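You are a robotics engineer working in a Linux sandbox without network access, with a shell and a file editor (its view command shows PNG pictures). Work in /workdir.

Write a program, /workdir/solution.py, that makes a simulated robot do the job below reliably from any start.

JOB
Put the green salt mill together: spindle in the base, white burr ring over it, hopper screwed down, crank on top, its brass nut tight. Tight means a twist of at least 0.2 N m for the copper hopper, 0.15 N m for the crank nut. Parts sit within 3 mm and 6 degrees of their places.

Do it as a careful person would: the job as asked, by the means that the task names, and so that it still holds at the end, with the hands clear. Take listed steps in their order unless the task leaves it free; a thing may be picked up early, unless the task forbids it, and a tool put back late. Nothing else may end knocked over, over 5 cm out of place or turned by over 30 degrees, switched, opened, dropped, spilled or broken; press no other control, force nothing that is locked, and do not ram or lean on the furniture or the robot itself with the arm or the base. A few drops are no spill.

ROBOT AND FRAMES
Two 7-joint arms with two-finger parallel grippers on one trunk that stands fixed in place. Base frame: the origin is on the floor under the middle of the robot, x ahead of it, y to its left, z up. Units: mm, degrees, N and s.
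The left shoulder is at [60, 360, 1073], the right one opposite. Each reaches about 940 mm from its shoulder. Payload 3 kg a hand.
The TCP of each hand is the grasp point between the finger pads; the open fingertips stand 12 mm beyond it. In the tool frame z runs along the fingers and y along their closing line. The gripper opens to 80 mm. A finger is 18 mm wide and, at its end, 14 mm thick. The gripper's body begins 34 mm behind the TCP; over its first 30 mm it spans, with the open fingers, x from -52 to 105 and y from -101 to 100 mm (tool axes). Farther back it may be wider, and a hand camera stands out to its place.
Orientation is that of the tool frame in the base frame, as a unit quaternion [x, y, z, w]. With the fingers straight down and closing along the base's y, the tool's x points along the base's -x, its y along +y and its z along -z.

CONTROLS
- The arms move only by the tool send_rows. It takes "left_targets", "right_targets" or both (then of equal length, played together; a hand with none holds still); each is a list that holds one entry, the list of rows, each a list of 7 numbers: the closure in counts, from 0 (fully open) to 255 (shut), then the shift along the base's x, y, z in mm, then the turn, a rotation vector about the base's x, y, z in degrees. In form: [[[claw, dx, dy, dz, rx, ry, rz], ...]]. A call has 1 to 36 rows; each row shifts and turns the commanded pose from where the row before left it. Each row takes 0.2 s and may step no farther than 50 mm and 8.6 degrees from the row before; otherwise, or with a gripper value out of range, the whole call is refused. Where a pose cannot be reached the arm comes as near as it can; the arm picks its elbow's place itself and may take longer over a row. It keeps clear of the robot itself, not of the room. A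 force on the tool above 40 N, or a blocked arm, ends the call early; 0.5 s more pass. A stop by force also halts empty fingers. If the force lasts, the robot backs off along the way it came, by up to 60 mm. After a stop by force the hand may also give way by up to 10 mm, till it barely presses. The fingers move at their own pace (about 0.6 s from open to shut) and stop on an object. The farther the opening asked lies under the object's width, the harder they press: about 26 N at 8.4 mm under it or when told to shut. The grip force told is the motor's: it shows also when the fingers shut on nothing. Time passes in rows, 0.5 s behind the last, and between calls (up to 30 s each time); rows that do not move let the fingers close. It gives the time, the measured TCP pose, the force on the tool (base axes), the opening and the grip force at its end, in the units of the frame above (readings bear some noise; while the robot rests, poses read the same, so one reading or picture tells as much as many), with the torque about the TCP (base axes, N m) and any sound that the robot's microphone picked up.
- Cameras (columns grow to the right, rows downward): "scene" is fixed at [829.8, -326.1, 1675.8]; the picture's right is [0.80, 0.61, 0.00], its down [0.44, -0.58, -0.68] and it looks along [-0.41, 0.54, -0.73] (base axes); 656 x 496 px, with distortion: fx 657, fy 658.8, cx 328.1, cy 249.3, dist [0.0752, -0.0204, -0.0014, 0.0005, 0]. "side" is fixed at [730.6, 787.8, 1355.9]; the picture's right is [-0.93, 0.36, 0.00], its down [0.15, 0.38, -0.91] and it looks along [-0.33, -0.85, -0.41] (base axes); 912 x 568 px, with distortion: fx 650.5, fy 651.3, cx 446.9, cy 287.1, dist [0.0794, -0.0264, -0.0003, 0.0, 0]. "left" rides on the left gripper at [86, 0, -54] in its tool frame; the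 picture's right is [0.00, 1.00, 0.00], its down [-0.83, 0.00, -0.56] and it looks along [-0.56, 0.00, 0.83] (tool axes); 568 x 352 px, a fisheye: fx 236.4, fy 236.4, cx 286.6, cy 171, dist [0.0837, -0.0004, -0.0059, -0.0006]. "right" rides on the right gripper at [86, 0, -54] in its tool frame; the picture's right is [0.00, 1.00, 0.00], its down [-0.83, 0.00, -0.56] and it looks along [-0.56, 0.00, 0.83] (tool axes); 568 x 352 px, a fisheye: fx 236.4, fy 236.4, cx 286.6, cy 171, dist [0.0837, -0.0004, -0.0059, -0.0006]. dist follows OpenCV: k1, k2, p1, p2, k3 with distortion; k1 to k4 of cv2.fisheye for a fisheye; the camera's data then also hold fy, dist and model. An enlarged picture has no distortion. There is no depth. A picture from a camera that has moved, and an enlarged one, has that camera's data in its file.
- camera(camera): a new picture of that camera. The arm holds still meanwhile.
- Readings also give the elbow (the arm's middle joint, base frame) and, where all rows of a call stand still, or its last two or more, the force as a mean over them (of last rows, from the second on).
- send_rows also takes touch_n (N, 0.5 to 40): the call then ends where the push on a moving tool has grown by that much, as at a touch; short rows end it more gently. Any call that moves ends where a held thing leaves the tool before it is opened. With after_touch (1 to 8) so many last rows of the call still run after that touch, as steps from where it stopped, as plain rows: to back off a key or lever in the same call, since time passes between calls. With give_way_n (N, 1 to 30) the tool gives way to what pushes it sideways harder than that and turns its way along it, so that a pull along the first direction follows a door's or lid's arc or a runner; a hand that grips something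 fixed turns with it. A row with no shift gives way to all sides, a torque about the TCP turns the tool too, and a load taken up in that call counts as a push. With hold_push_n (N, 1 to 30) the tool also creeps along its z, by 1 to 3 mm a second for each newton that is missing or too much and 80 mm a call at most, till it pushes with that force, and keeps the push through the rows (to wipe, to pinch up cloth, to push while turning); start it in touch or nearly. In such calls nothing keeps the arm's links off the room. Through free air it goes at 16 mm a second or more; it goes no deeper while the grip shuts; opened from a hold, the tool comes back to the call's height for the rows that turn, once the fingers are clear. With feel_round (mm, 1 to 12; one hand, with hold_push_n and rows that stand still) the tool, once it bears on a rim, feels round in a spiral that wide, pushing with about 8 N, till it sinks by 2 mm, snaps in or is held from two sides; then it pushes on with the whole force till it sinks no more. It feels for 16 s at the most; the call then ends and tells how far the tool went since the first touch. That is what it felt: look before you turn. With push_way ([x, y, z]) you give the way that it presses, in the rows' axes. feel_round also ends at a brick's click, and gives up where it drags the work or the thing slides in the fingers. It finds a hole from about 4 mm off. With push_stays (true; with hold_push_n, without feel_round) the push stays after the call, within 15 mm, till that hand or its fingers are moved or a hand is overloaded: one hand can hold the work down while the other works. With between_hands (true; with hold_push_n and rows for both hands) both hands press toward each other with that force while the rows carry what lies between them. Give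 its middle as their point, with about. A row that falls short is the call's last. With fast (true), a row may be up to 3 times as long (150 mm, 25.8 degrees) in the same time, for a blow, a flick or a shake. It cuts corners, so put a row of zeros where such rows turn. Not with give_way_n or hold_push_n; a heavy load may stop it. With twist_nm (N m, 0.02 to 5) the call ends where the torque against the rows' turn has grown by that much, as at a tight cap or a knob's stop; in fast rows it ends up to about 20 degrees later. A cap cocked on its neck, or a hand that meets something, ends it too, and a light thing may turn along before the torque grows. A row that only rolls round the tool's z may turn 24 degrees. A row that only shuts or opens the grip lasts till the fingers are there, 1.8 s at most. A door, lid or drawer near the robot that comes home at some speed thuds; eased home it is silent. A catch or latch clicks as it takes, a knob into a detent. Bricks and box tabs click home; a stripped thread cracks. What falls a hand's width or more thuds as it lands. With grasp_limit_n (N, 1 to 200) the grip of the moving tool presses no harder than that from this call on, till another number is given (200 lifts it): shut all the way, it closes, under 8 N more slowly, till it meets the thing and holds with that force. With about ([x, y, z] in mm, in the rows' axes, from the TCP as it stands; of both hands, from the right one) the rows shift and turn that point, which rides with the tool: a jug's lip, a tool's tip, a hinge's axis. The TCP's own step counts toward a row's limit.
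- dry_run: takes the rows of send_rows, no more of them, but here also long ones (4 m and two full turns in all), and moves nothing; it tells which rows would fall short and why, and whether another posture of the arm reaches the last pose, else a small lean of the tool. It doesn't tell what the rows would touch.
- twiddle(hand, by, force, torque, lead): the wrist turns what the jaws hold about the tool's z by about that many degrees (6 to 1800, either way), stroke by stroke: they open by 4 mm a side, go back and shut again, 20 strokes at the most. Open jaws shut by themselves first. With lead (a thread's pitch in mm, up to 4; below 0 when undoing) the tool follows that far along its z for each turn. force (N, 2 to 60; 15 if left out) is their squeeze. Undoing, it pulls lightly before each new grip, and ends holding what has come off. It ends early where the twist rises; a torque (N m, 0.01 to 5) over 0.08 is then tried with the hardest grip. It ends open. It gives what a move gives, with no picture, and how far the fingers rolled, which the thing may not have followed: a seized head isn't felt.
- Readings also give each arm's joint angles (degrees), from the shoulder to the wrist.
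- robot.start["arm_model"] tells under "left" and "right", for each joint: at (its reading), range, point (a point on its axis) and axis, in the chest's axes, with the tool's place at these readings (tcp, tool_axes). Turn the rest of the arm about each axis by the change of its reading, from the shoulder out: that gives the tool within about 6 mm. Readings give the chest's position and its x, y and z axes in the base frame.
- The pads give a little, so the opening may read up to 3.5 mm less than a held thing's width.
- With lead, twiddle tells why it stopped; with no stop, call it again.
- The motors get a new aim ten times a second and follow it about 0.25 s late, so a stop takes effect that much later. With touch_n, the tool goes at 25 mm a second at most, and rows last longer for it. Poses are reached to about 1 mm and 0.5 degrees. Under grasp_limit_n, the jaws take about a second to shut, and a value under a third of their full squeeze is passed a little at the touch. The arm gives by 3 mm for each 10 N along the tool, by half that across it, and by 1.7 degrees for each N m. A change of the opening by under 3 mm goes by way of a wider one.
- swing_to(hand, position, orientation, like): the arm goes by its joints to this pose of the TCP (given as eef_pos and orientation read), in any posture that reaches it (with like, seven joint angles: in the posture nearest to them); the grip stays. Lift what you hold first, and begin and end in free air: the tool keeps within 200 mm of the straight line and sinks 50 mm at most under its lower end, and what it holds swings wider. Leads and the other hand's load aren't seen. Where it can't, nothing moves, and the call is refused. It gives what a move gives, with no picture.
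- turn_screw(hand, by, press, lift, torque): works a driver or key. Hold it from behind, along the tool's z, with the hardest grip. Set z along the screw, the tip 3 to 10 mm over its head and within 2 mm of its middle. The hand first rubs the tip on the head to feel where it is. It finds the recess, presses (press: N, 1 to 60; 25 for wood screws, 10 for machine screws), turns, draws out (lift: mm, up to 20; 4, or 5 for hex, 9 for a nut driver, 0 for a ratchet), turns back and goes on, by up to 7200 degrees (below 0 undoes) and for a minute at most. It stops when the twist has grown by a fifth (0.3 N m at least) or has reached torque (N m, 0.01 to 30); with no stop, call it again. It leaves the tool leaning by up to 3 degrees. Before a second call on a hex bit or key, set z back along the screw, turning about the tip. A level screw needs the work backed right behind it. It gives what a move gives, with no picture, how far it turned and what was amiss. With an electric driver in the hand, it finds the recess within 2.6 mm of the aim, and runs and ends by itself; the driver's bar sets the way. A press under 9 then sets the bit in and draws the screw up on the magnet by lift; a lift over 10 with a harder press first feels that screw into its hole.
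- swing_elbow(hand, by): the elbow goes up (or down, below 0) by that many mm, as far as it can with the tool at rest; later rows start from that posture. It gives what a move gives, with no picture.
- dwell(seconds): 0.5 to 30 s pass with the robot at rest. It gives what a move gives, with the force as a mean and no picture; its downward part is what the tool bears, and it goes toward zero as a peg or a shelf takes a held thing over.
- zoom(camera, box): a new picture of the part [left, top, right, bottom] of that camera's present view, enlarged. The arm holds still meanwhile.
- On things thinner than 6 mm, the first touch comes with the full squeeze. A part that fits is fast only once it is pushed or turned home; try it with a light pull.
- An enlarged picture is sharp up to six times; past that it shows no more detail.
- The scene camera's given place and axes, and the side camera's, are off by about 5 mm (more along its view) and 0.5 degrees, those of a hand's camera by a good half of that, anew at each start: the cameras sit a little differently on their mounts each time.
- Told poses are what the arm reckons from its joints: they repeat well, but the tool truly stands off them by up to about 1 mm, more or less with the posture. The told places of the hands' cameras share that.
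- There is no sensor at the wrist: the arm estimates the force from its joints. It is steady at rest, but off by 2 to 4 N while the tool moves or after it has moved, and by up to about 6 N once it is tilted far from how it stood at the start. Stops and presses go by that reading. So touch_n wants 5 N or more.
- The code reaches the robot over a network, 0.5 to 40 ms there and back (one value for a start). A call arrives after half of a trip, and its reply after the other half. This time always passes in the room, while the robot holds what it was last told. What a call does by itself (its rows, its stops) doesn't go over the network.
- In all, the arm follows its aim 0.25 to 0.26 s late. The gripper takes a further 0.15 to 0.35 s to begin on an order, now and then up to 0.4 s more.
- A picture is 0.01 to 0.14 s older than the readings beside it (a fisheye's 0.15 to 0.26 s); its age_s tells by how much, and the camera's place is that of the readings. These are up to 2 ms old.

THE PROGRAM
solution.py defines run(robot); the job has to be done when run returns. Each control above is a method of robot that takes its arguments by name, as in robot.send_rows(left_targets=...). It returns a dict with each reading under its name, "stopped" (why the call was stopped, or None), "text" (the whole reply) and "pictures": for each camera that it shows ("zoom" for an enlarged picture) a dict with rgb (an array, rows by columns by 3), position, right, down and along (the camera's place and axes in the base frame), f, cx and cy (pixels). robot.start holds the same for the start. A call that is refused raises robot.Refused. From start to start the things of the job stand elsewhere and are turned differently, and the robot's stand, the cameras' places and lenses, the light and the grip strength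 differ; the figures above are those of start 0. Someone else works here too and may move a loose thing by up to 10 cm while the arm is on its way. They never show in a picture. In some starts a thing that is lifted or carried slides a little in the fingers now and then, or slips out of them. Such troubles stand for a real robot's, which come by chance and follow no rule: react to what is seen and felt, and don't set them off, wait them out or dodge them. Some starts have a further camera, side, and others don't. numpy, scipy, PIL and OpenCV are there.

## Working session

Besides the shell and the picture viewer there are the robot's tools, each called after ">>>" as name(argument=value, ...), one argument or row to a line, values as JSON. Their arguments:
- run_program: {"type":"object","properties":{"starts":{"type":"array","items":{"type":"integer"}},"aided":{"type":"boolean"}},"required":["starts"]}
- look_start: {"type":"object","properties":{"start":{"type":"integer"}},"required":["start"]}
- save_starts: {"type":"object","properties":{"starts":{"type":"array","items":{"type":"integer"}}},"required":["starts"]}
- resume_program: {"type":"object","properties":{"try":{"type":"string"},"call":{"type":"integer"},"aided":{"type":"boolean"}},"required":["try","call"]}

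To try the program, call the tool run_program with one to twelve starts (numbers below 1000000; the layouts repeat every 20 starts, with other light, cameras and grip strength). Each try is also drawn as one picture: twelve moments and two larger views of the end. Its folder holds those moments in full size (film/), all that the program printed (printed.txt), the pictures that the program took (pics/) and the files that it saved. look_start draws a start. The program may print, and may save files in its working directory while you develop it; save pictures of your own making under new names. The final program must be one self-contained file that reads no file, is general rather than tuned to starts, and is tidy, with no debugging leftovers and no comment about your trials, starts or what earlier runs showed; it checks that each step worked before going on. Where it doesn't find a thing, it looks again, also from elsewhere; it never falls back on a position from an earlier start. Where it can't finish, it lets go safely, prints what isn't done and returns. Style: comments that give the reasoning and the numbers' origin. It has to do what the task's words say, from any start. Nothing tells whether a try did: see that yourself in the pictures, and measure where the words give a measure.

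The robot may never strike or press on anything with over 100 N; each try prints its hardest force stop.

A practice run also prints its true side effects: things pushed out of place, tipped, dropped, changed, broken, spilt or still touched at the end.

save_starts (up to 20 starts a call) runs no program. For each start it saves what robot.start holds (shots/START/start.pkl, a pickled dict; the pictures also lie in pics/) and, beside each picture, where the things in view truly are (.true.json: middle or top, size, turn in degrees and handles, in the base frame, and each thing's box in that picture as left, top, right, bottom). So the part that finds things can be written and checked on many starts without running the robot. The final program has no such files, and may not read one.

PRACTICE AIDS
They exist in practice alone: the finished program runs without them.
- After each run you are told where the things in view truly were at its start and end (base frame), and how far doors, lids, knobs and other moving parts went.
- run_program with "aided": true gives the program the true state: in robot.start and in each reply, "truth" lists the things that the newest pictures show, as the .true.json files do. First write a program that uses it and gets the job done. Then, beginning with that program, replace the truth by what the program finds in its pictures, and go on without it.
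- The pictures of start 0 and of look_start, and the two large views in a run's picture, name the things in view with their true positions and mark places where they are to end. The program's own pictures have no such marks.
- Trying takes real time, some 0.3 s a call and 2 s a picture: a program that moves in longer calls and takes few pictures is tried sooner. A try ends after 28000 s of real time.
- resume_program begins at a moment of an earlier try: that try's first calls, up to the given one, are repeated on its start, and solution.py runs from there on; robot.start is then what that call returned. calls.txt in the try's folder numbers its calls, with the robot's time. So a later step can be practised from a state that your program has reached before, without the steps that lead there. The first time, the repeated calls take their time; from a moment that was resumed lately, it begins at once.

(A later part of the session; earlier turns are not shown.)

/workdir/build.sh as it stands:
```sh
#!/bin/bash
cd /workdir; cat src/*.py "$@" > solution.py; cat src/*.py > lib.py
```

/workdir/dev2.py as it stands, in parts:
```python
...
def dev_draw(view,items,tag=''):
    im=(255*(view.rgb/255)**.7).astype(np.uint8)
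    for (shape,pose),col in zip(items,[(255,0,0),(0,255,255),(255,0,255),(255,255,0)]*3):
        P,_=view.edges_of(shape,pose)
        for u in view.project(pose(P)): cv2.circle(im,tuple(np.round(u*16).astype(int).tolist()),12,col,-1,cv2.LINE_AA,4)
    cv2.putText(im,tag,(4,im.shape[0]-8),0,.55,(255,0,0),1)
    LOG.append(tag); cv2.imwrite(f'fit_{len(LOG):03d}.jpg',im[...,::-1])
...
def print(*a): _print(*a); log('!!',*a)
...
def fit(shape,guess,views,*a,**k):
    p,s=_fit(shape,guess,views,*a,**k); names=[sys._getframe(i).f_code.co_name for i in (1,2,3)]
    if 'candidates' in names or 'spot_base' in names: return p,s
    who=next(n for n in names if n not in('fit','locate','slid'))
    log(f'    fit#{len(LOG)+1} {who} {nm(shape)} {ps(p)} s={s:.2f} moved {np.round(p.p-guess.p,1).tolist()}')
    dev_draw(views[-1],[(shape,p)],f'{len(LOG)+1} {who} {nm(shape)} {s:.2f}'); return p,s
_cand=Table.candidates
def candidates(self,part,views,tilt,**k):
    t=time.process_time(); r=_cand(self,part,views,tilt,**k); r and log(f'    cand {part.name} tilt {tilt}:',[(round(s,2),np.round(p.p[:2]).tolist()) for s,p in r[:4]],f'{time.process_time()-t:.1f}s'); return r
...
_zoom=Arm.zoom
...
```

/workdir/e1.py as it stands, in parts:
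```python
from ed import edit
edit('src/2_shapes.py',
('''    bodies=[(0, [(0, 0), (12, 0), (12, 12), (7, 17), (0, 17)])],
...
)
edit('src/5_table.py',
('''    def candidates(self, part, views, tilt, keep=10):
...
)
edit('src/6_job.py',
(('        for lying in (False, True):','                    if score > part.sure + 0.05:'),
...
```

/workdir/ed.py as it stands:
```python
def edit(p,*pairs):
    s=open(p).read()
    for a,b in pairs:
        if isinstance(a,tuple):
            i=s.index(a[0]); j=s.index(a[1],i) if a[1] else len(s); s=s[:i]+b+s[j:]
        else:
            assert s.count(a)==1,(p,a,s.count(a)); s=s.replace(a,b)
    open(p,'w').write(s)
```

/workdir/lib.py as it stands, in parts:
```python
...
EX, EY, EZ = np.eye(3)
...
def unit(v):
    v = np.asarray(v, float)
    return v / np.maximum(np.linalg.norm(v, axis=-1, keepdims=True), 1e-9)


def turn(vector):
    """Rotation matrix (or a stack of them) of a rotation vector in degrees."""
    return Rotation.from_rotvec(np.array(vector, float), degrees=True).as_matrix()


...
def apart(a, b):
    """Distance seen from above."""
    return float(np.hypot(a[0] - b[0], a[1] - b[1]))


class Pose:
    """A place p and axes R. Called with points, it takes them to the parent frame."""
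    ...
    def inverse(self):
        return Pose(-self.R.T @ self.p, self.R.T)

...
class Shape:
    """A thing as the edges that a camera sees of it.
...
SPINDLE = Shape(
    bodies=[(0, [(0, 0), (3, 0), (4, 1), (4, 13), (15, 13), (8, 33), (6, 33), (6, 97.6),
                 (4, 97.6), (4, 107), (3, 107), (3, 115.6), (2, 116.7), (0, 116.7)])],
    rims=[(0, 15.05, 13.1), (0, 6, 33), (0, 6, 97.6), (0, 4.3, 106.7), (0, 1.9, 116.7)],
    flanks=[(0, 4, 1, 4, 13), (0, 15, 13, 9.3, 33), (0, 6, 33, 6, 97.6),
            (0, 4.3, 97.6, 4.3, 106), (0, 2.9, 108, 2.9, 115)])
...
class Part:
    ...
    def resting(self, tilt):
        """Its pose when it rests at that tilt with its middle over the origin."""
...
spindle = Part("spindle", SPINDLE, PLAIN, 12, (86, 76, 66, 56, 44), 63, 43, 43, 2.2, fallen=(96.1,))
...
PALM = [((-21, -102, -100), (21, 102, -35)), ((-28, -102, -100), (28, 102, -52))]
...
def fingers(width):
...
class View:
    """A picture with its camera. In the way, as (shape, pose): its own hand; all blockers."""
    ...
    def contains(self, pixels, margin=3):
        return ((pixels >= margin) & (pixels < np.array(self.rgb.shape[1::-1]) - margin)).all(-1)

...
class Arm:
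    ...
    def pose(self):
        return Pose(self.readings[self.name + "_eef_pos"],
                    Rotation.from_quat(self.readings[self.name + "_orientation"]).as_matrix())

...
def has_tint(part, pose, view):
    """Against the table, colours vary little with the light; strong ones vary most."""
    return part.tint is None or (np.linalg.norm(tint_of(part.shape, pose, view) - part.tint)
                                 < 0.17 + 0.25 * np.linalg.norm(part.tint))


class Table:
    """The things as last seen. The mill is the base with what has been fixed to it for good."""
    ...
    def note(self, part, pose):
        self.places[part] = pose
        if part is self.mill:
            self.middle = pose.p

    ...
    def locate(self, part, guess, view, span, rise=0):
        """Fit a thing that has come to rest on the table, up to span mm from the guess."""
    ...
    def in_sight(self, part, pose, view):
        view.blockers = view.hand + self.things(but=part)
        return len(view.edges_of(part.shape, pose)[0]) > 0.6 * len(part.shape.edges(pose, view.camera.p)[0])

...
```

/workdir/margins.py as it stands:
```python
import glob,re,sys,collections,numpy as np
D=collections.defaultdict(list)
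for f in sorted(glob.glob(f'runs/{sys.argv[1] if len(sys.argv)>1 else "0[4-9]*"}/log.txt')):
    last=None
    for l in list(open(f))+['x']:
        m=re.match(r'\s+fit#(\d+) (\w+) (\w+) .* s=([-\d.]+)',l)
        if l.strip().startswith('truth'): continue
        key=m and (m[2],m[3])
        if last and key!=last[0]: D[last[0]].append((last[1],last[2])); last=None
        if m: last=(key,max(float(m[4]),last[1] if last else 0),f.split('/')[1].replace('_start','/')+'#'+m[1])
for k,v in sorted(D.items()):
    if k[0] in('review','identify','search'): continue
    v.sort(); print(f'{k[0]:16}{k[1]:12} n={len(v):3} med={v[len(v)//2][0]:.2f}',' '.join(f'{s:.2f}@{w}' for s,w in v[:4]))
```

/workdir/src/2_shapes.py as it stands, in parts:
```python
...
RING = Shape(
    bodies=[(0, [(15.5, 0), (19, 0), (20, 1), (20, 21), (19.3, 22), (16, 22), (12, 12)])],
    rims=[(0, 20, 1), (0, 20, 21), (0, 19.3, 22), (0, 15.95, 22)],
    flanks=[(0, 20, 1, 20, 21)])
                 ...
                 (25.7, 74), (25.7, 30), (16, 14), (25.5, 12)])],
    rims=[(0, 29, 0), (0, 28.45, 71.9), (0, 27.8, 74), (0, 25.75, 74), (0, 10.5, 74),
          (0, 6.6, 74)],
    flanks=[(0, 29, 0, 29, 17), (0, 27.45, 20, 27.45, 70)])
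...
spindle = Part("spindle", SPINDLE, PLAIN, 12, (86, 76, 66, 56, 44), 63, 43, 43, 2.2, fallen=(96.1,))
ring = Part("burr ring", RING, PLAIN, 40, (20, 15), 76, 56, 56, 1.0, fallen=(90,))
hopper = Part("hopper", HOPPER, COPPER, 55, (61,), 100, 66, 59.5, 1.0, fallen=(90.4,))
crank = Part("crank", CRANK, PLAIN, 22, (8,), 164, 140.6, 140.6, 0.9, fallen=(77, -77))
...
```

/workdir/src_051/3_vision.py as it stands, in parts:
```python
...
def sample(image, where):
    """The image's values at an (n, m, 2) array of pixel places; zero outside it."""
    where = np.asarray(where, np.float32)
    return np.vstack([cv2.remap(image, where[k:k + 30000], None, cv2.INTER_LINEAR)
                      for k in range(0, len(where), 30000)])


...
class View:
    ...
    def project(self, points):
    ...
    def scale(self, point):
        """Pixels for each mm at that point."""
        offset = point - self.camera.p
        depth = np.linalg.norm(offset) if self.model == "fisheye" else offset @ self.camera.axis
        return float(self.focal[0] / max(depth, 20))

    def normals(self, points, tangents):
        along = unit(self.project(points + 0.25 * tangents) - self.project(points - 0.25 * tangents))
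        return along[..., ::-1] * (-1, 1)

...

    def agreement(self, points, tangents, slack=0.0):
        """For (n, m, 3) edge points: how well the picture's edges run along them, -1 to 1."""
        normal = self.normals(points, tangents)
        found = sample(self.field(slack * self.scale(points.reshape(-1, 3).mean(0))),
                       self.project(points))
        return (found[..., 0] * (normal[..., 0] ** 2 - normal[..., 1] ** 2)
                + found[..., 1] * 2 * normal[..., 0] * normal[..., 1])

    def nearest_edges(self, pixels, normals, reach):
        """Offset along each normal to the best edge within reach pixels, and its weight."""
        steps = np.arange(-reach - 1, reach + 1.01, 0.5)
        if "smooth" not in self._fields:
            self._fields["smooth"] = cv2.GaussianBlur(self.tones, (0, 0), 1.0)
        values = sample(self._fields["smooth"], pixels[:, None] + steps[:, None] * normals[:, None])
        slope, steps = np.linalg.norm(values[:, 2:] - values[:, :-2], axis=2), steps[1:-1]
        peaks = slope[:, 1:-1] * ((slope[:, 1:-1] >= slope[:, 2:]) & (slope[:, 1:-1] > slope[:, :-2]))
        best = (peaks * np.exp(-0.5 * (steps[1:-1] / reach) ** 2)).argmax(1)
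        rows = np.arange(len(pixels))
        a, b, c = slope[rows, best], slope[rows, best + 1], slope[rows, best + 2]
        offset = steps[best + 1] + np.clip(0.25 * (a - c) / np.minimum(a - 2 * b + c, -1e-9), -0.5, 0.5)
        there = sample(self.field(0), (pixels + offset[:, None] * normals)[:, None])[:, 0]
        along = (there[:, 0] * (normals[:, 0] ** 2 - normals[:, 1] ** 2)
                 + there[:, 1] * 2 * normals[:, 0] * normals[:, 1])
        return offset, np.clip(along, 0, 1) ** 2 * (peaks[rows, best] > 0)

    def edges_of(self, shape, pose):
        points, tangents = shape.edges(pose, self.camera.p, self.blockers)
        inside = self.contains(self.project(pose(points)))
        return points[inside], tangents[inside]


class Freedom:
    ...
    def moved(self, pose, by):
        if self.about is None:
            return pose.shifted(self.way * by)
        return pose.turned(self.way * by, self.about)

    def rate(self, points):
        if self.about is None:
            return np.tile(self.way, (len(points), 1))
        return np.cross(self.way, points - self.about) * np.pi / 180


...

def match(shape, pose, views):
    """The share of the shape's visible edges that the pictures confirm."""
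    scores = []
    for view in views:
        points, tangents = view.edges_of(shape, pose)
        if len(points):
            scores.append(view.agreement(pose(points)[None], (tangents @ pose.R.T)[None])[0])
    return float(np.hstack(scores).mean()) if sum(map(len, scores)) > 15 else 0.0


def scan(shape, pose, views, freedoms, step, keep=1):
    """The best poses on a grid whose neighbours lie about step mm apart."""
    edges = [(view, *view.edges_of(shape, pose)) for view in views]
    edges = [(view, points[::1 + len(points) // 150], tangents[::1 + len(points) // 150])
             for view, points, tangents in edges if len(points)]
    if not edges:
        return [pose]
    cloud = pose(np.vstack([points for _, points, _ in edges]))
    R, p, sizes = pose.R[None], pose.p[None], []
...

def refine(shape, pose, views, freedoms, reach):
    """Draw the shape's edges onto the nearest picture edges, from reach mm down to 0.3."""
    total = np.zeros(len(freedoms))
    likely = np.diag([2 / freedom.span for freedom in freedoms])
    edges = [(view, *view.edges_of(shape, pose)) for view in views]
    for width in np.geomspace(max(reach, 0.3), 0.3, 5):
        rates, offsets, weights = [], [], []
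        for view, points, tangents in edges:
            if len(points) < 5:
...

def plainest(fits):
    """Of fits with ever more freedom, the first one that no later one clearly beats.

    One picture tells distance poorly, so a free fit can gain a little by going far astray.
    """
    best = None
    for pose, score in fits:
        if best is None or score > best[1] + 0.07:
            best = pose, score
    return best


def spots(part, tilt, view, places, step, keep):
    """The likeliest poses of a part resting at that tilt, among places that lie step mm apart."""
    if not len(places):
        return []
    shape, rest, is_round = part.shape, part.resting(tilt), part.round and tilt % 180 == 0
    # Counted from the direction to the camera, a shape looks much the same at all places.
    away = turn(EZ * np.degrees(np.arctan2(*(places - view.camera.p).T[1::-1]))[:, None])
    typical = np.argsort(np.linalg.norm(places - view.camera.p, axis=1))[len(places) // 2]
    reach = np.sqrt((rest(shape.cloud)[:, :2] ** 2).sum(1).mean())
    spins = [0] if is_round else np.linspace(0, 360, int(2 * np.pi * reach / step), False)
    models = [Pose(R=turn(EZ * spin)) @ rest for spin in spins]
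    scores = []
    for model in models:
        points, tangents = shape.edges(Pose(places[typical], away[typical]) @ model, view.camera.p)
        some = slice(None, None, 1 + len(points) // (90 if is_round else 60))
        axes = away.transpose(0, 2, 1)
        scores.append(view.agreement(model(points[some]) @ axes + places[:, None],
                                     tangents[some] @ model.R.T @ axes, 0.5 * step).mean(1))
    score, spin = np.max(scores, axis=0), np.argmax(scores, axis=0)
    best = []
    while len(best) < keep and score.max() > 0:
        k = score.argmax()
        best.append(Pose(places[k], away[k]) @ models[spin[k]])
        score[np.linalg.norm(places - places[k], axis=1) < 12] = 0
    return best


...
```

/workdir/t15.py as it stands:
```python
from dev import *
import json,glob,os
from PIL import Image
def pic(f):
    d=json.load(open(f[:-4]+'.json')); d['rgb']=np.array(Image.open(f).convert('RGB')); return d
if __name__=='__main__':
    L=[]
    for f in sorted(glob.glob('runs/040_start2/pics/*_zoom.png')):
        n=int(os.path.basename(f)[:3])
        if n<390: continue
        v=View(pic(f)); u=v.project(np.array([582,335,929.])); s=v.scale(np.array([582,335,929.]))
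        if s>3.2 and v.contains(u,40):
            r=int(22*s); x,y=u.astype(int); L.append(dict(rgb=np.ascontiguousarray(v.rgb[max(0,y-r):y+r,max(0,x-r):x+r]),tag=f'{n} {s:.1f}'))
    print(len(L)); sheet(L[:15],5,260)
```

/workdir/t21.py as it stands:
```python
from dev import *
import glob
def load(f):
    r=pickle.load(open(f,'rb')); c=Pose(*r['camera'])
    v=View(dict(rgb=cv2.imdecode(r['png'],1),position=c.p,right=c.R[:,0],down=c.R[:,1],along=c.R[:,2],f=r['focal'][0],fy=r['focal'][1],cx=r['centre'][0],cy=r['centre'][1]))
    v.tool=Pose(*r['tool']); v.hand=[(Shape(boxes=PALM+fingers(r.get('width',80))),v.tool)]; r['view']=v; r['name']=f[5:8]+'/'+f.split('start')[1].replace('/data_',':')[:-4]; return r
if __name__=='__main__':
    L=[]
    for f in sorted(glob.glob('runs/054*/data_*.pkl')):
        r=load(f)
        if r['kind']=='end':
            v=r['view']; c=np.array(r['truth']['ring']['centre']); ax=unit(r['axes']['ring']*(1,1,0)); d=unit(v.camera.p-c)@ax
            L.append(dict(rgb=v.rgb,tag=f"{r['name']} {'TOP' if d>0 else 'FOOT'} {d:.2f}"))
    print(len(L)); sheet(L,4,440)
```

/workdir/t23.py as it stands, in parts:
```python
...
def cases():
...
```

```bash
cd /workdir && cp -r src src_054 && python3 - <<'E'
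from ed import edit
edit('src/2_shapes.py',
('''    bodies=[(0, [(15.5, 0), (19, 0), (20, 1), (20, 21), (19.3, 22), (16, 22), (12, 12)])],
    rims=[(0, 20, 1), (0, 20, 21), (0, 19.3, 22), (0, 15.95, 22)],''',
'''    bodies=[(0, [(16.5, 0), (19.3, 0), (20, 1), (20, 21), (19.3, 22), (16, 22), (12, 12)])],
    rims=[(0, 16.5, 0), (0, 19.3, 0), (0, 20, 1), (0, 20, 21), (0, 19.3, 22), (0, 15.95, 22)],'''),
('''    rims=[(0, 29, 0), (0, 28.45, 71.9), (0, 27.8, 74), (0, 25.75, 74), (0, 10.5, 74),
          (0, 6.6, 74)],''',
'''    rims=[(0, 25.5, 0), (0, 29, 0), (0, 28.45, 71.9), (0, 27.8, 74), (0, 25.75, 74),
          (0, 10.5, 74), (0, 6.6, 74)],'''),
('1.0, fallen=(90,))','1.0, fallen=(90, 180))'),
('1.0, fallen=(90.4,))','1.0, fallen=(90.4, 180))'))
edit('src/3_vision.py',
(('    def agreement(self','    def nearest_edges'),'''    def agreement(self, points, tangents, slack=0.0, balanced=False):
        """For (n, m, 3) edge points: how well the picture's edges run along them, -1 to 1.

        A shape whose edges mostly run one way also agrees with any stripes, such as the bars
        of a rack. Balanced, that common direction counts for nothing.
        """
        x, y = np.moveaxis(self.normals(points, tangents), -1, 0)
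        wanted = np.dstack([x * x - y * y, 2 * x * y])
        if balanced:
            common = wanted.mean(1, keepdims=True)
            wanted = (wanted - common) / np.maximum(1 - (common ** 2).sum(2, keepdims=True), 0.3)
        field = self.field(slack * self.scale(points.reshape(-1, 3).mean(0)))
        return (sample(field, self.project(points)) * wanted).sum(2)

'''),
('''def match(shape, pose, views):''','''def match(shape, pose, views, balanced=False):'''),
('''            scores.append(view.agreement(pose(points)[None], (tangents @ pose.R.T)[None])[0])''',
'''            scores.append(view.agreement(pose(points)[None], (tangents @ pose.R.T)[None], 0, balanced)[0])'''),
('''tangents[some] @ model.R.T @ axes, 0.5 * step).mean(1))''','''tangents[some] @ model.R.T @ axes, 0.5 * step, True).mean(1))'''))
E
./build.sh dev2.py; cat > t27.py <<'E'
from t23 import *
for name,v,t,part,c in cases():
    if len(sys.argv)>1 and sys.argv[1] not in part.name: continue
    t0=time.time(); C=t.candidates(part,[v],part.fallen[:1]); d=[apart(p(part.middle),c) for s,p in C]
    B=[match(part.shape,p,[v],True) for s,p in C]
    k=next((i for i,x in enumerate(d) if x<10),None)
    print(f'{name:18s} {part.name[-6:]:6s} sc {v.scale(c):.1f} rank {k} true',f'{C[k][0]:.2f}/{B[k]:.2f}' if k is not None else '-', 'false',[f'{s:.2f}/{b:.2f}' for (s,p),x,b in zip(C,d,B) if x>=10][:5],f'{time.time()-t0:.1f}s')
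E
python3 t27.py ring
```

```text
054/16:002 wide    r ring sc 1.3 rank 0 true 0.59/0.61 false ['0.50/0.27'] 3.5s
054/16:007 wide    r ring sc 1.6 rank 0 true 0.57/0.58 false ['0.51/0.30', '0.50/0.36'] 2.7s
054/16:016 round   r ring sc 1.3 rank 1 true 0.60/0.61 false ['0.74/0.35'] 2.3s
054/16:018 round   r ring sc 1.3 rank 3 true 0.69/0.71 false ['0.82/0.39', '0.77/0.39', '0.72/0.31', '0.58/0.42', '0.58/0.30'] 4.4s
054/16:020 round   r ring sc 1.3 rank 1 true 0.65/0.63 false ['0.76/0.52', '0.61/0.36', '0.60/0.48'] 4.2s
054/16:032 round   r ring sc 1.2 rank 0 true 0.62/0.61 false ['0.61/0.39', '0.53/0.47', '0.46/0.41'] 3.2s
054/16:034 round   r ring sc 1.3 rank 1 true 0.63/0.62 false ['0.79/0.51', '0.49/0.31'] 3.1s
054/16:036 round   r ring sc 1.6 rank None true - false ['0.62/0.51', '0.60/0.51', '0.58/0.32', '0.46/0.45'] 2.9s
054/40:002 wide    r ring sc 1.3 rank 0 true 0.60/0.59 false ['0.56/0.38', '0.50/0.31'] 3.1s
054/40:007 wide    r ring sc 1.6 rank 0 true 0.65/0.62 false ['0.55/0.36', '0.54/0.43'] 3.2s
054/40:016 round   r ring sc 1.3 rank 1 true 0.65/0.66 false ['0.85/0.55'] 3.1s
054/40:018 round   r ring sc 1.3 rank 1 true 0.77/0.77 false ['0.81/0.54', '0.50/0.52'] 3.8s
054/40:020 round   r ring sc 1.3 rank 1 true 0.62/0.60 false ['0.79/0.53', '0.50/0.37', '0.49/0.24'] 4.0s
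054/40:032 round   r ring sc 1.2 rank 0 true 0.60/0.60 false ['0.56/0.32'] 3.1s
054/40:034 round   r ring sc 1.7 rank None true - false ['0.86/0.48', '0.85/0.40', '0.82/0.39', '0.55/0.43'] 3.6s
054/40:036 round   r ring sc 1.9 rank 7 true 0.65/0.61 false ['0.85/0.38', '0.85/0.39', '0.85/0.39', '0.83/0.36', '0.82/0.52'] 3.5s
054/43:001 wide    r ring sc 1.4 rank 0 true 0.81/0.84 false [] 2.1s
054/43:002 wide    r ring sc 1.4 rank 0 true 0.78/0.80 false ['0.47/0.29'] 2.9s
054/43:016 round   r ring sc 1.3 rank 0 true 0.77/0.79 false [] 2.9s
054/43:018 round   r ring sc 1.3 rank 0 true 0.71/0.74 false ['0.49/0.30'] 3.9s
054/43:020 round   r ring sc 1.3 rank 0 true 0.63/0.61 false ['0.53/0.47'] 3.1s
054/43:032 round   r ring sc 1.2 rank 3 true 0.69/0.64 false ['0.76/0.41', '0.75/0.52', '0.73/0.43', '0.56/0.43', '0.53/0.35'] 3.2s
054/43:034 round   r ring sc 1.0 rank None true - false ['0.85/0.39', '0.83/0.48'] 3.3s
054/43:036 round   r ring sc 1.3 rank 3 true 0.73/0.72 false ['0.84/0.37', '0.78/0.38', '0.76/0.33', '0.54/0.39'] 4.0s
053/44:136         r ring sc 1.4 rank 0 true 0.67/0.69 false [] 1.6s
053/44:146         r ring sc 1.5 rank 0 true 0.62/0.58 false ['0.58/0.38', '0.54/0.29', '0.54/0.27', '0.52/0.28'] 3.1s
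053/44:164         r ring sc 1.5 rank 1 true 0.59/0.57 false ['0.63/0.43', '0.54/0.35', '0.54/0.28', '0.54/0.27'] 3.1s
```

```bash
cd /workdir && ls shots | head -30 | tr '\n' ' '; ls shots/2 shots/2/pics; python3 -c "
import json;d=json.load(open('shots/2/pics/000_scene.true.json'));print(str(d)[:700])"; ls runs/053_start42 | grep -v -E '^(fit|see)_'; ls runs/053_start42/pics | head -20; du -sh runs; df -h . | tail -1
```

```text
0 1 10 11 12 13 14 15 16 17 18 19 2 3 4 5 6 7 8 9 shots/2:
pics
start.pkl

shots/2/pics:
000_left.json
000_left.png
000_left.true.json
000_right.json
000_right.png
000_right.true.json
000_scene.json
000_scene.png
000_scene.true.json
000_side.json
000_side.png
000_side.true.json
{'time_s': 0.0, 'things': [{'name': 'salt mill base', 'centre': [488.0, 90.0, 953.0], 'size': [110.0, 110.0, 70.0], 'yaw': -97.0, 'tilt': 0, 'foot_top_z': [918.0, 988.0], 'box': [342, 317, 415, 388]}, {'name': 'burr spindle', 'centre': [434.0, 160.0, 928.0], 'size': [30.0, 30.0, 117.0], 'yaw': -85.0, 'tilt': 96, 'foot_top_z': [906.0, 951.0], 'box': [385, 305, 454, 341]}, {'name': 'burr ring', 'centre': [546.0, -53.0, 929.0], 'size': [40.0, 40.0, 22.0], 'yaw': 55.0, 'tilt': 0, 'foot_top_z': [918.0, 940.0], 'box': [270, 375, 299, 407]}, {'name': 'mill crank', 'centre': [426.0, 271.0, 937.0], 'size': [101.0, 23.0, 38.0], 'yaw': 86.0, 'tilt': 0, 'foot_top_z': [918.0, 956.0], 'box': [454, 300, 52
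calls.txt
film
film.png
log.txt
pics
printed.txt
solution.py
000_left.json
000_left.png
000_right.json
000_right.png
000_scene.json
000_scene.png
000_side.json
000_side.png
004_zoom.json
004_zoom.png
007_zoom.json
007_zoom.png
013_zoom.json
013_zoom.png
018_zoom.json
018_zoom.png
019_zoom.json
019_zoom.png
020_zoom.json
020_zoom.png
3.4G	runs
/dev/vda        252G  5.0G   77G   7% /
```

```bash
cd /workdir && python3 - <<'E'
from ed import edit
edit('src/3_vision.py',
(('    def agreement(self','    def nearest_edges'),'''    def agreement(self, points, tangents, slack=0.0, both_ways=False):
        """For n sets of m edge points: how well the picture's edges run along them, -1 to 1.

        A shape whose edges mostly run one way also agrees with any stripes, such as the bars
        of a rack. both_ways judges those edges and the crosswise ones apart, and gives the worse.
        """
        x, y = np.moveaxis(self.normals(points, tangents), -1, 0)
        wanted = np.dstack([x * x - y * y, 2 * x * y])
        field = self.field(slack * self.scale(points.reshape(-1, 3).mean(0)))
        agreed = (sample(field, self.project(points)) * wanted).sum(2)
        if not both_ways:
            return agreed.mean(1)
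        along = (wanted * unit(wanted.mean(1, keepdims=True))).sum(2)
        return np.minimum(*((agreed * w).sum(1) / (w.sum(1) + 1e-6) for w in (1 + along, 1 - along)))

'''),
(('def match(shape','def scan('),'''def match(shape, pose, view, both_ways=False):
    """The share of the shape's visible edges that the picture confirms."""
    points, tangents = view.edges_of(shape, pose)
    if len(points) <= 15:
        return 0.0
    return float(view.agreement(pose(points)[None], (tangents @ pose.R.T)[None], 0, both_ways)[0])


'''),
(('def scan(','def refine('),'''def scan(shape, pose, view, freedoms, step, keep):
    """The best poses on a grid whose neighbours lie about step mm apart."""
    points, tangents = (v[::1 + len(v) // 150] for v in view.edges_of(shape, pose))
    if not len(points):
        return [pose]
    R, p, sizes = pose.R[None], pose.p[None], []
    for freedom in freedoms:
        speed = np.sqrt((freedom.rate(pose(points)) ** 2).sum(1).mean())
        n = int(round(freedom.span * speed / step))
        moves = [freedom.moved(Pose(), by)
                 for by in np.linspace(-1, 1, 2 * n + 1) * freedom.span * (n > 0)]
        turns, places = np.array([m.R for m in moves]), np.array([m.p for m in moves])
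        p = (np.einsum("mij,nj->nmi", turns, p) + places).reshape(-1, 3)
        R = np.einsum("mij,njk->nmik", turns, R).reshape(-1, 3, 3)
        sizes.append(len(moves))
    score = np.zeros(len(p))
    for k in range(0, len(p), 4000):
        axes = R[k:k + 4000].transpose(0, 2, 1)
        score[k:k + 4000] = view.agreement(points @ axes + p[k:k + 4000, None], tangents @ axes,
                                           0.6 * step)
    cells = np.array(np.unravel_index(np.arange(len(p)), sizes)).T
    best = []
    while len(best) < keep and np.isfinite(score.max()):
        k = score.argmax()
        best.append(Pose(p[k], R[k]))
        score[np.abs(cells - cells[k]).max(1) <= 1] = -np.inf
    return best


'''),
(('def refine(','def plainest('),'''def refine(shape, pose, view, freedoms, reach):
    """Draw the shape's edges onto the nearest picture edges, from reach mm down to 0.3."""
    total = np.zeros(len(freedoms))
    likely = np.diag([2 / freedom.span for freedom in freedoms])
    own_points, tangents = view.edges_of(shape, pose)
    for width in np.geomspace(max(reach, 0.3), 0.3, 5) if len(own_points) >= 5 else ():
        points = pose(own_points)
        scale = view.scale(points.mean(0))
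        pixels, normals = view.project(points), view.normals(points, tangents @ pose.R.T)
        offsets, weights = view.nearest_edges(pixels, normals, max(2, round(width * scale)))
        noise = max(0.6, 0.25 * width * scale)
        rates = np.array([((view.project(points + 0.1 * freedom.rate(points)) - pixels)
                           * normals).sum(1) * 10 for freedom in freedoms]).T / noise
        offsets, move = offsets / noise, np.zeros(len(freedoms))
        for _ in range(8):
            # Neighbouring points err alike, so each counts as a tenth of a measurement.
            w = np.sqrt(0.1 * weights / (1 + (rates @ move - offsets) ** 2))
            move = np.linalg.lstsq(np.vstack([rates * w[:, None], likely]),
                                   np.r_[offsets * w, -likely @ total], rcond=None)[0]
        for freedom, by in zip(freedoms, move):
            pose = freedom.moved(pose, by)
        total += move
    return pose


def fit(shape, guess, view, freedoms, step=1.0, keep=4):
    """The pose near the guess that suits the picture best, and how well it does."""
    poses = [refine(shape, pose, view, freedoms, step)
             for pose in scan(shape, guess, view, freedoms, step, keep)]
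    pose = max(poses, key=lambda pose: match(shape, pose, view))
    pose = refine(shape, pose, view, freedoms, 0.4)
    return pose, match(shape, pose, view)


'''),
('0.5 * step, True).mean(1))','0.5 * step, True))'))
import re
for f in 'src/4_arm.py','src/5_table.py','src/6_job.py':
    s=open(f).read(); s=re.sub(r'(fit\([^\n]*?), \[view\],',r'\1, view,',s); open(f,'w').write(s)
edit('dev2.py',("dev_draw(views[-1],","dev_draw(views,"))
E
grep -n "\[view\]" src/*.py; grep -n -E "\[v\]|\[view\]" off.py margins.py | head; ./build.sh dev2.py; sed -i 's/p,\[v\],True/p,v,True/' t27.py; python3 t27.py ring
```

```text
src/6_job.py:142:        self.search(arm, [view])
054/16:002 wide    r ring sc 1.3 rank 0 true 0.59/0.54 false ['0.54/0.14'] 3.7s
054/16:007 wide    r ring sc 1.6 rank 0 true 0.57/0.56 false ['0.51/0.05', '0.50/0.14'] 3.2s
054/16:016 round   r ring sc 1.3 rank 0 true 0.60/0.57 false [] 2.9s
054/16:018 round   r ring sc 1.3 rank 0 true 0.69/0.69 false ['0.60/0.26', '0.58/0.23'] 5.0s
054/16:020 round   r ring sc 1.3 rank 0 true 0.65/0.59 false ['0.60/0.34', '0.56/0.03'] 4.7s
054/16:032 round   r ring sc 1.2 rank 0 true 0.62/0.56 false ['0.61/0.20', '0.53/0.47'] 3.6s
054/16:034 round   r ring sc 1.3 rank 0 true 0.63/0.56 false [] 3.3s
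054/16:036 round   r ring sc 1.6 rank None true - false ['0.62/0.40', '0.60/0.37', '0.56/0.31', '0.52/0.25', '0.49/0.47'] 3.4s
054/40:002 wide    r ring sc 1.3 rank 0 true 0.60/0.53 false ['0.56/0.19', '0.50/0.08'] 3.3s
054/40:007 wide    r ring sc 1.6 rank 0 true 0.66/0.57 false ['0.55/0.05', '0.55/0.15', '0.54/0.36'] 3.4s
054/40:016 round   r ring sc 1.3 rank 0 true 0.65/0.64 false ['0.55/0.23'] 2.9s
054/40:018 round   r ring sc 1.3 rank 0 true 0.77/0.77 false ['0.58/0.31', '0.55/0.46'] 4.4s
054/40:020 round   r ring sc 1.3 rank 0 true 0.61/0.52 false ['0.56/0.14', '0.46/0.19', '0.45/0.16'] 4.2s
054/40:032 round   r ring sc 1.2 rank 0 true 0.60/0.55 false ['0.56/0.10'] 3.0s
054/40:034 round   r ring sc 1.7 rank None true - false ['0.55/0.33'] 3.2s
054/40:036 round   r ring sc 1.9 rank 0 true 0.65/0.52 false ['0.52/0.51'] 3.6s
054/43:001 wide    r ring sc 1.4 rank 0 true 0.81/0.80 false [] 2.2s
054/43:002 wide    r ring sc 1.4 rank 0 true 0.78/0.76 false ['0.47/0.09'] 3.5s
054/43:016 round   r ring sc 1.3 rank 0 true 0.77/0.75 false [] 2.7s
054/43:018 round   r ring sc 1.3 rank 0 true 0.71/0.69 false ['0.49/0.01'] 4.0s
054/43:020 round   r ring sc 1.3 rank 0 true 0.63/0.57 false ['0.56/0.37'] 3.3s
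054/43:032 round   r ring sc 1.2 rank None true - false ['0.75/0.32', '0.53/0.12', '0.50/-0.06'] 3.1s
054/43:034 round   r ring sc 1.0 rank None true - false [] 3.5s
054/43:036 round   r ring sc 1.3 rank 0 true 0.72/0.64 false ['0.54/0.22'] 4.3s
053/44:136         r ring sc 1.4 rank 0 true 0.67/0.65 false [] 1.7s
053/44:146         r ring sc 1.5 rank 0 true 0.62/0.49 false ['0.60/0.19'] 2.9s
053/44:164         r ring sc 1.5 rank 1 true 0.59/0.48 false ['0.63/0.18', '0.54/0.11'] 3.4s
```

```bash
cd /workdir && cat > t28.py <<'E'
from t21 import *
from t15 import pic
import json,time,sys,os
BY={'ring':ring,'hopper':hopper,'nut':nut,'spindle':spindle,'crank':crank,'block':block}
for d in sorted(glob.glob('runs/05[13]_start*')):
    st=int(d.split('start')[1]); T={}
    for f in glob.glob(f'shots/{st%20}/pics/*.true.json'):
        for q in json.load(open(f))['things']: T[q['name'].split()[-1]]=q
    t=Table(); t.note(t.mill,Pose((*T['base']['centre'][:2],918)))
    fs=sorted(glob.glob(d+'/pics/*_zoom.png'))[3:5]; V=[View(pic(f)) for f in fs]
    for v in V: v.tool=v.camera@Pose((86,0,-54),np.array([[0,1,0],[-.83,0,-.56],[-.56,0,.83]]).T).inverse(); v.hand=[(Shape(boxes=PALM+fingers(80)),v.tool)]
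    out=[]
    for k in ('hopper','block','crank','ring','spindle','nut'):
        part=BY[k]; q=T.get(k)
        if not q: continue
        c=np.array(q['centre'],float)
        C=t.candidates(part,V,(0,) if q['tilt']<20 else part.fallen); dd=[apart(p(part.middle),c) for s,p in C]
        j=next((i for i,x in enumerate(dd) if x<14),None)
        bw=lambda p:max(match(part.shape,p,v,True) for v in V)
        out.append(f"{k[:3]} "+(f'#{j} {C[j][0]:.2f}/{bw(C[j][1]):.2f}' if j is not None else 'MISS'+('' if any(v.contains(v.project(c),15) for v in V) else '(out)'))+''.join(f' [{s:.2f}/{bw(p):.2f}]' for (s,p),x in list(zip(C,dd))[:3] if x>=14))
        if j is not None: t.note(part,C[j][1])
    print(st,' | '.join(out),flush=True)
E
time python3 t28.py
```

```text
15 hop #0 0.85/0.80 | blo #0 0.74/0.65 | cra #0 0.79/0.65 | rin #0 0.78/0.72 | spi #0 0.44/0.37 | nut #0 0.69/0.65
16 hop #0 0.83/0.82 | blo #0 0.71/0.61 | cra #0 0.87/0.74 | rin #0 0.76/0.71 | spi #0 0.57/0.37 | nut #0 0.71/0.70
18 hop #0 0.86/0.85 | blo #0 0.82/0.76 | cra #0 0.76/0.67 [0.50/0.45] | rin #0 0.82/0.78 | spi #0 0.55/0.54 | nut #0 0.75/0.73
19 hop #0 0.89/0.88 | blo #0 0.63/0.57 | cra #0 0.85/0.75 | rin #0 0.84/0.81 [0.48/0.46] | spi #0 0.53/0.50 | nut #0 0.80/0.79
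30 hop #0 0.82/0.80 | blo #0 0.77/0.72 | cra #0 0.89/0.81 | rin #0 0.83/0.78 | spi #0 0.62/0.60 | nut #0 0.76/0.74
34 hop #0 0.87/0.86 | blo #0 0.74/0.75 | cra MISS | rin #0 0.92/0.89 | spi #0 0.60/0.59 | nut MISS
40 hop #0 0.86/0.83 | blo #0 0.70/0.67 | cra #0 0.91/0.85 [0.50/0.46] | rin #0 0.86/0.82 | spi #0 0.57/0.52 | nut #0 0.69/0.67
41 hop #0 0.85/0.83 | blo #0 0.73/0.67 | cra #0 0.79/0.65 | rin #0 0.85/0.81 | spi #0 0.58/0.57 | nut #0 0.77/0.76
42 hop #0 0.89/0.87 | blo #0 0.73/0.67 | cra #0 0.81/0.73 | rin #0 0.76/0.76 | spi MISS [0.40/0.26] [0.37/0.20] [0.36/0.24] | nut #0 0.75/0.70
43 hop #0 0.85/0.80 | blo #0 0.72/0.66 | cra #0 0.80/0.68 | rin #0 0.87/0.84 | spi #0 0.67/0.60 | nut #0 0.71/0.71
44 hop #0 0.88/0.87 | blo #0 0.67/0.59 | cra #0 0.78/0.76 | rin #0 0.85/0.86 | spi #0 0.69/0.67 | nut #0 0.78/0.74
45 hop #0 0.86/0.83 | blo #0 0.56/0.52 | cra #0 0.73/0.58 | rin #0 0.93/0.91 | spi #0 0.53/0.49 | nut #0 0.77/0.77
46 hop #0 0.88/0.86 | blo #0 0.82/0.79 | cra #0 0.77/0.68 | rin #0 0.65/0.64 | spi #0 0.52/0.52 | nut #0 0.68/0.64
47 hop #0 0.87/0.85 | blo #0 0.77/0.68 | cra #0 0.86/0.83 | rin #0 0.90/0.87 | spi #0 0.54/0.52 | nut #0 0.72/0.69
48 hop #0 0.82/0.82 | blo #0 0.85/0.80 [0.51/0.29] | cra #0 0.74/0.73 | rin #0 0.70/0.61 | spi #0 0.37/0.34 | nut #0 0.73/0.71
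52 hop #0 0.82/0.80 | blo #0 0.69/0.65 | cra #0 0.83/0.74 | rin #0 0.75/0.73 | spi #0 0.65/0.61 | nut #0 0.73/0.70
54 hop #0 0.86/0.84 | blo #0 0.70/0.79 | cra MISS [0.52/0.28] | rin #0 0.91/0.86 | spi #0 0.54/0.54 | nut #0 0.72/0.70
57 hop #0 0.87/0.85 | blo #0 0.79/0.72 | cra #0 0.77/0.69 | rin #0 0.89/0.87 [0.54/0.53] | spi MISS [0.46/0.30] [0.39/0.28] | nut #0 0.73/0.71
real	7m2.041s
user	6m58.619s
sys	0m3.497s
```

```bash
cd /workdir && (python3 t27.py hopper; python3 t27.py nut) | cut -c1-150
```

```text
054/16:001 wide    hopper sc 1.4 rank 0 true 0.76/0.76 false [] 2.6s
054/16:018 round   hopper sc 0.7 rank None true - false [] 3.5s
054/16:026 round   hopper sc 1.3 rank 0 true 0.76/0.72 false [] 3.7s
054/16:028 round   hopper sc 1.3 rank None true - false [] 4.5s
054/16:030 round   hopper sc 1.3 rank 0 true 0.74/0.72 false [] 3.4s
054/40:001 wide    hopper sc 1.4 rank 0 true 0.80/0.80 false [] 2.5s
054/40:026 round   hopper sc 1.3 rank 0 true 0.81/0.81 false [] 3.1s
054/40:028 round   hopper sc 1.3 rank 0 true 0.74/0.71 false [] 2.1s
054/40:030 round   hopper sc 1.3 rank 0 true 0.66/0.60 false [] 3.1s
054/16:002 wide    nut    sc 1.2 rank 0 true 0.74/0.74 false [] 4.0s
054/16:007 wide    nut    sc 1.4 rank 0 true 0.73/0.70 false [] 3.2s
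054/16:016 round   nut    sc 1.6 rank 0 true 0.57/0.55 false [] 2.5s
054/16:018 round   nut    sc 1.4 rank 0 true 0.60/0.53 false [] 5.3s
054/16:020 round   nut    sc 1.1 rank 0 true 0.54/0.51 false [] 4.6s
054/16:028 round   nut    sc 0.7 rank None true - false [] 6.1s
054/16:030 round   nut    sc 0.7 rank 0 true 0.82/0.69 false [] 3.3s
054/16:032 round   nut    sc 1.3 rank 0 true 0.61/0.60 false [] 2.8s
054/16:034 round   nut    sc 1.3 rank 0 true 0.60/0.60 false [] 4.4s
054/16:036 round   nut    sc 1.3 rank None true - false [] 3.0s
054/40:002 wide    nut    sc 1.1 rank None true - false ['0.56/0.51'] 3.4s
054/40:007 wide    nut    sc 1.3 rank 0 true 0.52/0.45 false [] 3.3s
054/40:016 round   nut    sc 1.4 rank 0 true 0.52/0.47 false [] 3.4s
054/40:018 round   nut    sc 1.1 rank 0 true 0.60/0.53 false [] 6.7s
054/40:020 round   nut    sc 1.0 rank 0 true 0.61/0.53 false [] 4.8s
054/40:032 round   nut    sc 1.3 rank None true - false [] 4.1s
054/40:034 round   nut    sc 1.3 rank None true - false [] 6.0s
054/40:036 round   nut    sc 1.3 rank None true - false [] 4.2s
054/43:002 wide    nut    sc 1.3 rank 0 true 0.67/0.65 false [] 4.3s
054/43:018 round   nut    sc 1.0 rank 0 true 0.70/0.70 false [] 6.5s
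054/43:020 round   nut    sc 1.0 rank 0 true 0.59/0.54 false [] 3.2s
054/43:032 round   nut    sc 1.3 rank 0 true 0.59/0.53 false [] 3.4s
054/43:034 round   nut    sc 1.3 rank None true - false [] 4.2s
054/43:036 round   nut    sc 1.3 rank None true - false [] 5.6s
```

```bash
cd /workdir && for s in 42 57; do grep -m6 -E "cand spindle|lookout" runs/053_start$s/log.txt | cut -c1-200; done; grep -m8 -E "cand (crank|nut)|lookout" runs/051_start34/log.txt | cut -c1-200; python3 t23.py nut | grep -v "rank 0"; cat > t29.py <<'E'
from t21 import *
from t15 import pic
import json
for st in (42,57):
    d=f'runs/053_start{st}'; T={}
    for f in glob.glob(f'shots/{st%20}/pics/*.true.json'):
        for q in json.load(open(f))['things']: T[q['name'].split()[-1]]=q
    t=Table(); t.note(t.mill,Pose((*T['base']['centre'][:2],918))); c=np.array(T['spindle']['centre'],float); print(c,T['spindle']['yaw'])
    for f in sorted(glob.glob(d+'/pics/*_zoom.png'))[3:5]:
        v=View(pic(f))
        if not v.contains(v.project(c),10): continue
        R=[t.locate(spindle,Pose(c*(1,1,0)+EZ*918,turn(EZ*y))@spindle.resting(96.1),v,8) for y in range(0,360,20)]
        p,s=max(R,key=lambda r:r[1]); print(f,round(s,2),round(match(SPINDLE,p,v,True),2),apart(p(spindle.middle),c),t.in_sight(spindle,p,v),has_tint(spindle,p,v))
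        print([ (round(s,2),round(apart(p(spindle.middle),c))) for s,p in t.candidates(spindle,[v],spindle.fallen)])
E
python3 t29.py
```

```text
[9.1 cpu 5] go_to_lookout
[16.0 cpu 6] go_to_lookout
    cand spindle tilt (96.1,): [(0.54, [466.0, 208.0]), (0.46, [605.0, 23.0]), (0.46, [582.0, 49.0]), (0.45, [581.0, 63.0])] 7.7s
[8.6 cpu 5] go_to_lookout
[16.1 cpu 5] go_to_lookout
    cand spindle tilt (0,): [(0.45, [411.0, 145.0]), (0.4, [423.0, 150.0]), (0.37, [433.0, 154.0]), (0.36, [395.0, 143.0])] 2.2s
[8.7 cpu 5] go_to_lookout
[15.0 cpu 5] go_to_lookout
    cand crank tilt (0,): [(0.56, [737.0, 380.0])] 7.9s
    cand nut tilt (0,): [(0.72, [460.0, 6.0]), (0.46, [924.0, -274.0]), (0.46, [910.0, -268.0])] 0.8s
[17.7 cpu 24] go_to_lookout
    cand crank tilt (0,): [(0.89, [603.0, 167.0])] 7.0s
    cand crank tilt (0,): [(0.54, [581.0, 157.0])] 4.0s
[476.5 cpu 71] go_to_lookout
054/16:028 round   nut    sc 0.7 rank None true 0.00 false [] 16.0s
[434. 160. 928.] -85.0
runs/053_start42/pics/019_zoom.png 0.53 0.36 2.444826233112714 True True
[(0.41, 350), (0.4, 343)]
[445. 160. 928.] -70.0
runs/053_start57/pics/019_zoom.png 0.59 0.34 3.6835296003539244 True True
[(0.38, 3), (0.35, 340)]
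```

```bash
cd /workdir && python3 - <<'E'
from ed import edit
edit('src/3_vision.py',
('''        of a rack. both_ways judges those edges and the crosswise ones apart, and gives the worse.''',
'''        of a rack. both_ways judges those edges and the crosswise ones apart; the worse counts half.'''),
('''        return np.minimum(*((agreed * w).sum(1) / (w.sum(1) + 1e-6) for w in (1 + along, 1 - along)))''',
'''        worse = np.minimum(*((agreed * w).sum(1) / (w.sum(1) + 1e-6) for w in (1 + along, 1 - along)))
        return (agreed.mean(1) + worse) / 2'''))
E
./build.sh dev2.py; python3 t29.py & python3 t27.py ring | cut -c1-130; wait
```

```text
[434. 160. 928.] -85.0
runs/053_start42/pics/019_zoom.png 0.53 0.45 2.444826233112714 True True
[(0.53, 2), (0.46, 108), (0.41, 318), (0.41, 285), (0.41, 350), (0.4, 343), (0.4, 273), (0.39, 350)]
[445. 160. 928.] -70.0
runs/053_start57/pics/019_zoom.png 0.59 0.47 3.6835296003539244 True True
[(0.49, 1), (0.4, 128), (0.36, 139)]
054/16:002 wide    r ring sc 1.3 rank 0 true 0.59/0.57 false ['0.54/0.34'] 3.9s
054/16:007 wide    r ring sc 1.6 rank 0 true 0.57/0.56 false ['0.51/0.28', '0.50/0.32'] 3.5s
054/16:016 round   r ring sc 1.3 rank 1 true 0.60/0.58 false ['0.74/0.34', '0.57/0.30', '0.56/0.30'] 2.8s
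054/16:018 round   r ring sc 1.3 rank 4 true 0.69/0.69 false ['0.82/0.38', '0.80/0.34', '0.77/0.39', '0.72/0.29'] 4.7s
054/16:020 round   r ring sc 1.3 rank 3 true 0.65/0.62 false ['0.76/0.53', '0.68/0.45', '0.65/0.38', '0.61/0.37', '0.56/0.42'] 4.3
054/16:032 round   r ring sc 1.2 rank 1 true 0.62/0.59 false ['0.80/0.34', '0.61/0.41', '0.53/0.50'] 3.4s
054/16:034 round   r ring sc 1.3 rank 2 true 0.63/0.59 false ['0.85/0.39', '0.79/0.53', '0.56/0.35', '0.55/0.33', '0.54/0.37'] 3.8
054/16:036 round   r ring sc 1.6 rank None true - false ['0.72/0.34', '0.63/0.43', '0.62/0.51', '0.60/0.49', '0.58/0.31'] 3.5s
054/40:002 wide    r ring sc 1.3 rank 0 true 0.60/0.57 false ['0.56/0.37', '0.50/0.29'] 3.2s
054/40:007 wide    r ring sc 1.6 rank 0 true 0.65/0.61 false ['0.63/0.41', '0.55/0.30', '0.55/0.35'] 3.0s
054/40:016 round   r ring sc 1.3 rank 3 true 0.65/0.64 false ['0.86/0.50', '0.83/0.37', '0.77/0.34'] 3.0s
054/40:018 round   r ring sc 1.3 rank 3 true 0.77/0.77 false ['0.85/0.40', '0.85/0.36', '0.81/0.36', '0.55/0.50'] 4.2s
054/40:020 round   r ring sc 1.3 rank 2 true 0.61/0.57 false ['0.85/0.36', '0.79/0.54', '0.56/0.35', '0.49/0.22', '0.45/0.30'] 4.4
054/40:032 round   r ring sc 1.2 rank 0 true 0.60/0.58 false ['0.60/0.36', '0.56/0.33', '0.53/0.30'] 3.0s
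054/40:034 round   r ring sc 1.7 rank None true - false ['0.86/0.51', '0.84/0.36', '0.82/0.36', '0.55/0.44'] 3.6s
054/40:036 round   r ring sc 1.9 rank 7 true 0.65/0.59 false ['0.86/0.54', '0.85/0.37', '0.85/0.38', '0.85/0.36', '0.85/0.35'] 3.6
054/43:001 wide    r ring sc 1.4 rank 0 true 0.81/0.81 false ['0.49/0.24'] 1.8s
054/43:002 wide    r ring sc 1.4 rank 0 true 0.78/0.77 false ['0.47/0.28'] 2.7s
054/43:016 round   r ring sc 1.3 rank 0 true 0.77/0.76 false [] 2.9s
054/43:018 round   r ring sc 1.3 rank 0 true 0.71/0.70 false ['0.49/0.25'] 4.0s
054/43:020 round   r ring sc 1.3 rank 0 true 0.63/0.60 false ['0.56/0.47'] 3.3s
054/43:032 round   r ring sc 1.2 rank 4 true 0.69/0.62 false ['0.84/0.40', '0.76/0.36', '0.75/0.54', '0.73/0.45', '0.60/0.33'] 3.3
054/43:034 round   r ring sc 1.0 rank 2 true 0.57/0.43 false ['0.83/0.47', '0.82/0.36'] 3.5s
054/43:036 round   r ring sc 1.3 rank 4 true 0.72/0.68 false ['0.84/0.37', '0.79/0.37', '0.78/0.35', '0.76/0.32', '0.54/0.38'] 4.2
053/44:136         r ring sc 1.4 rank 0 true 0.67/0.66 false [] 1.8s
053/44:146         r ring sc 1.5 rank 0 true 0.62/0.56 false ['0.61/0.35', '0.59/0.38', '0.55/0.26', '0.54/0.26', '0.52/0.31'] 3.4
053/44:164         r ring sc 1.5 rank 2 true 0.60/0.54 false ['0.64/0.42', '0.61/0.34', '0.54/0.33', '0.54/0.25', '0.54/0.30'] 3.4
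```

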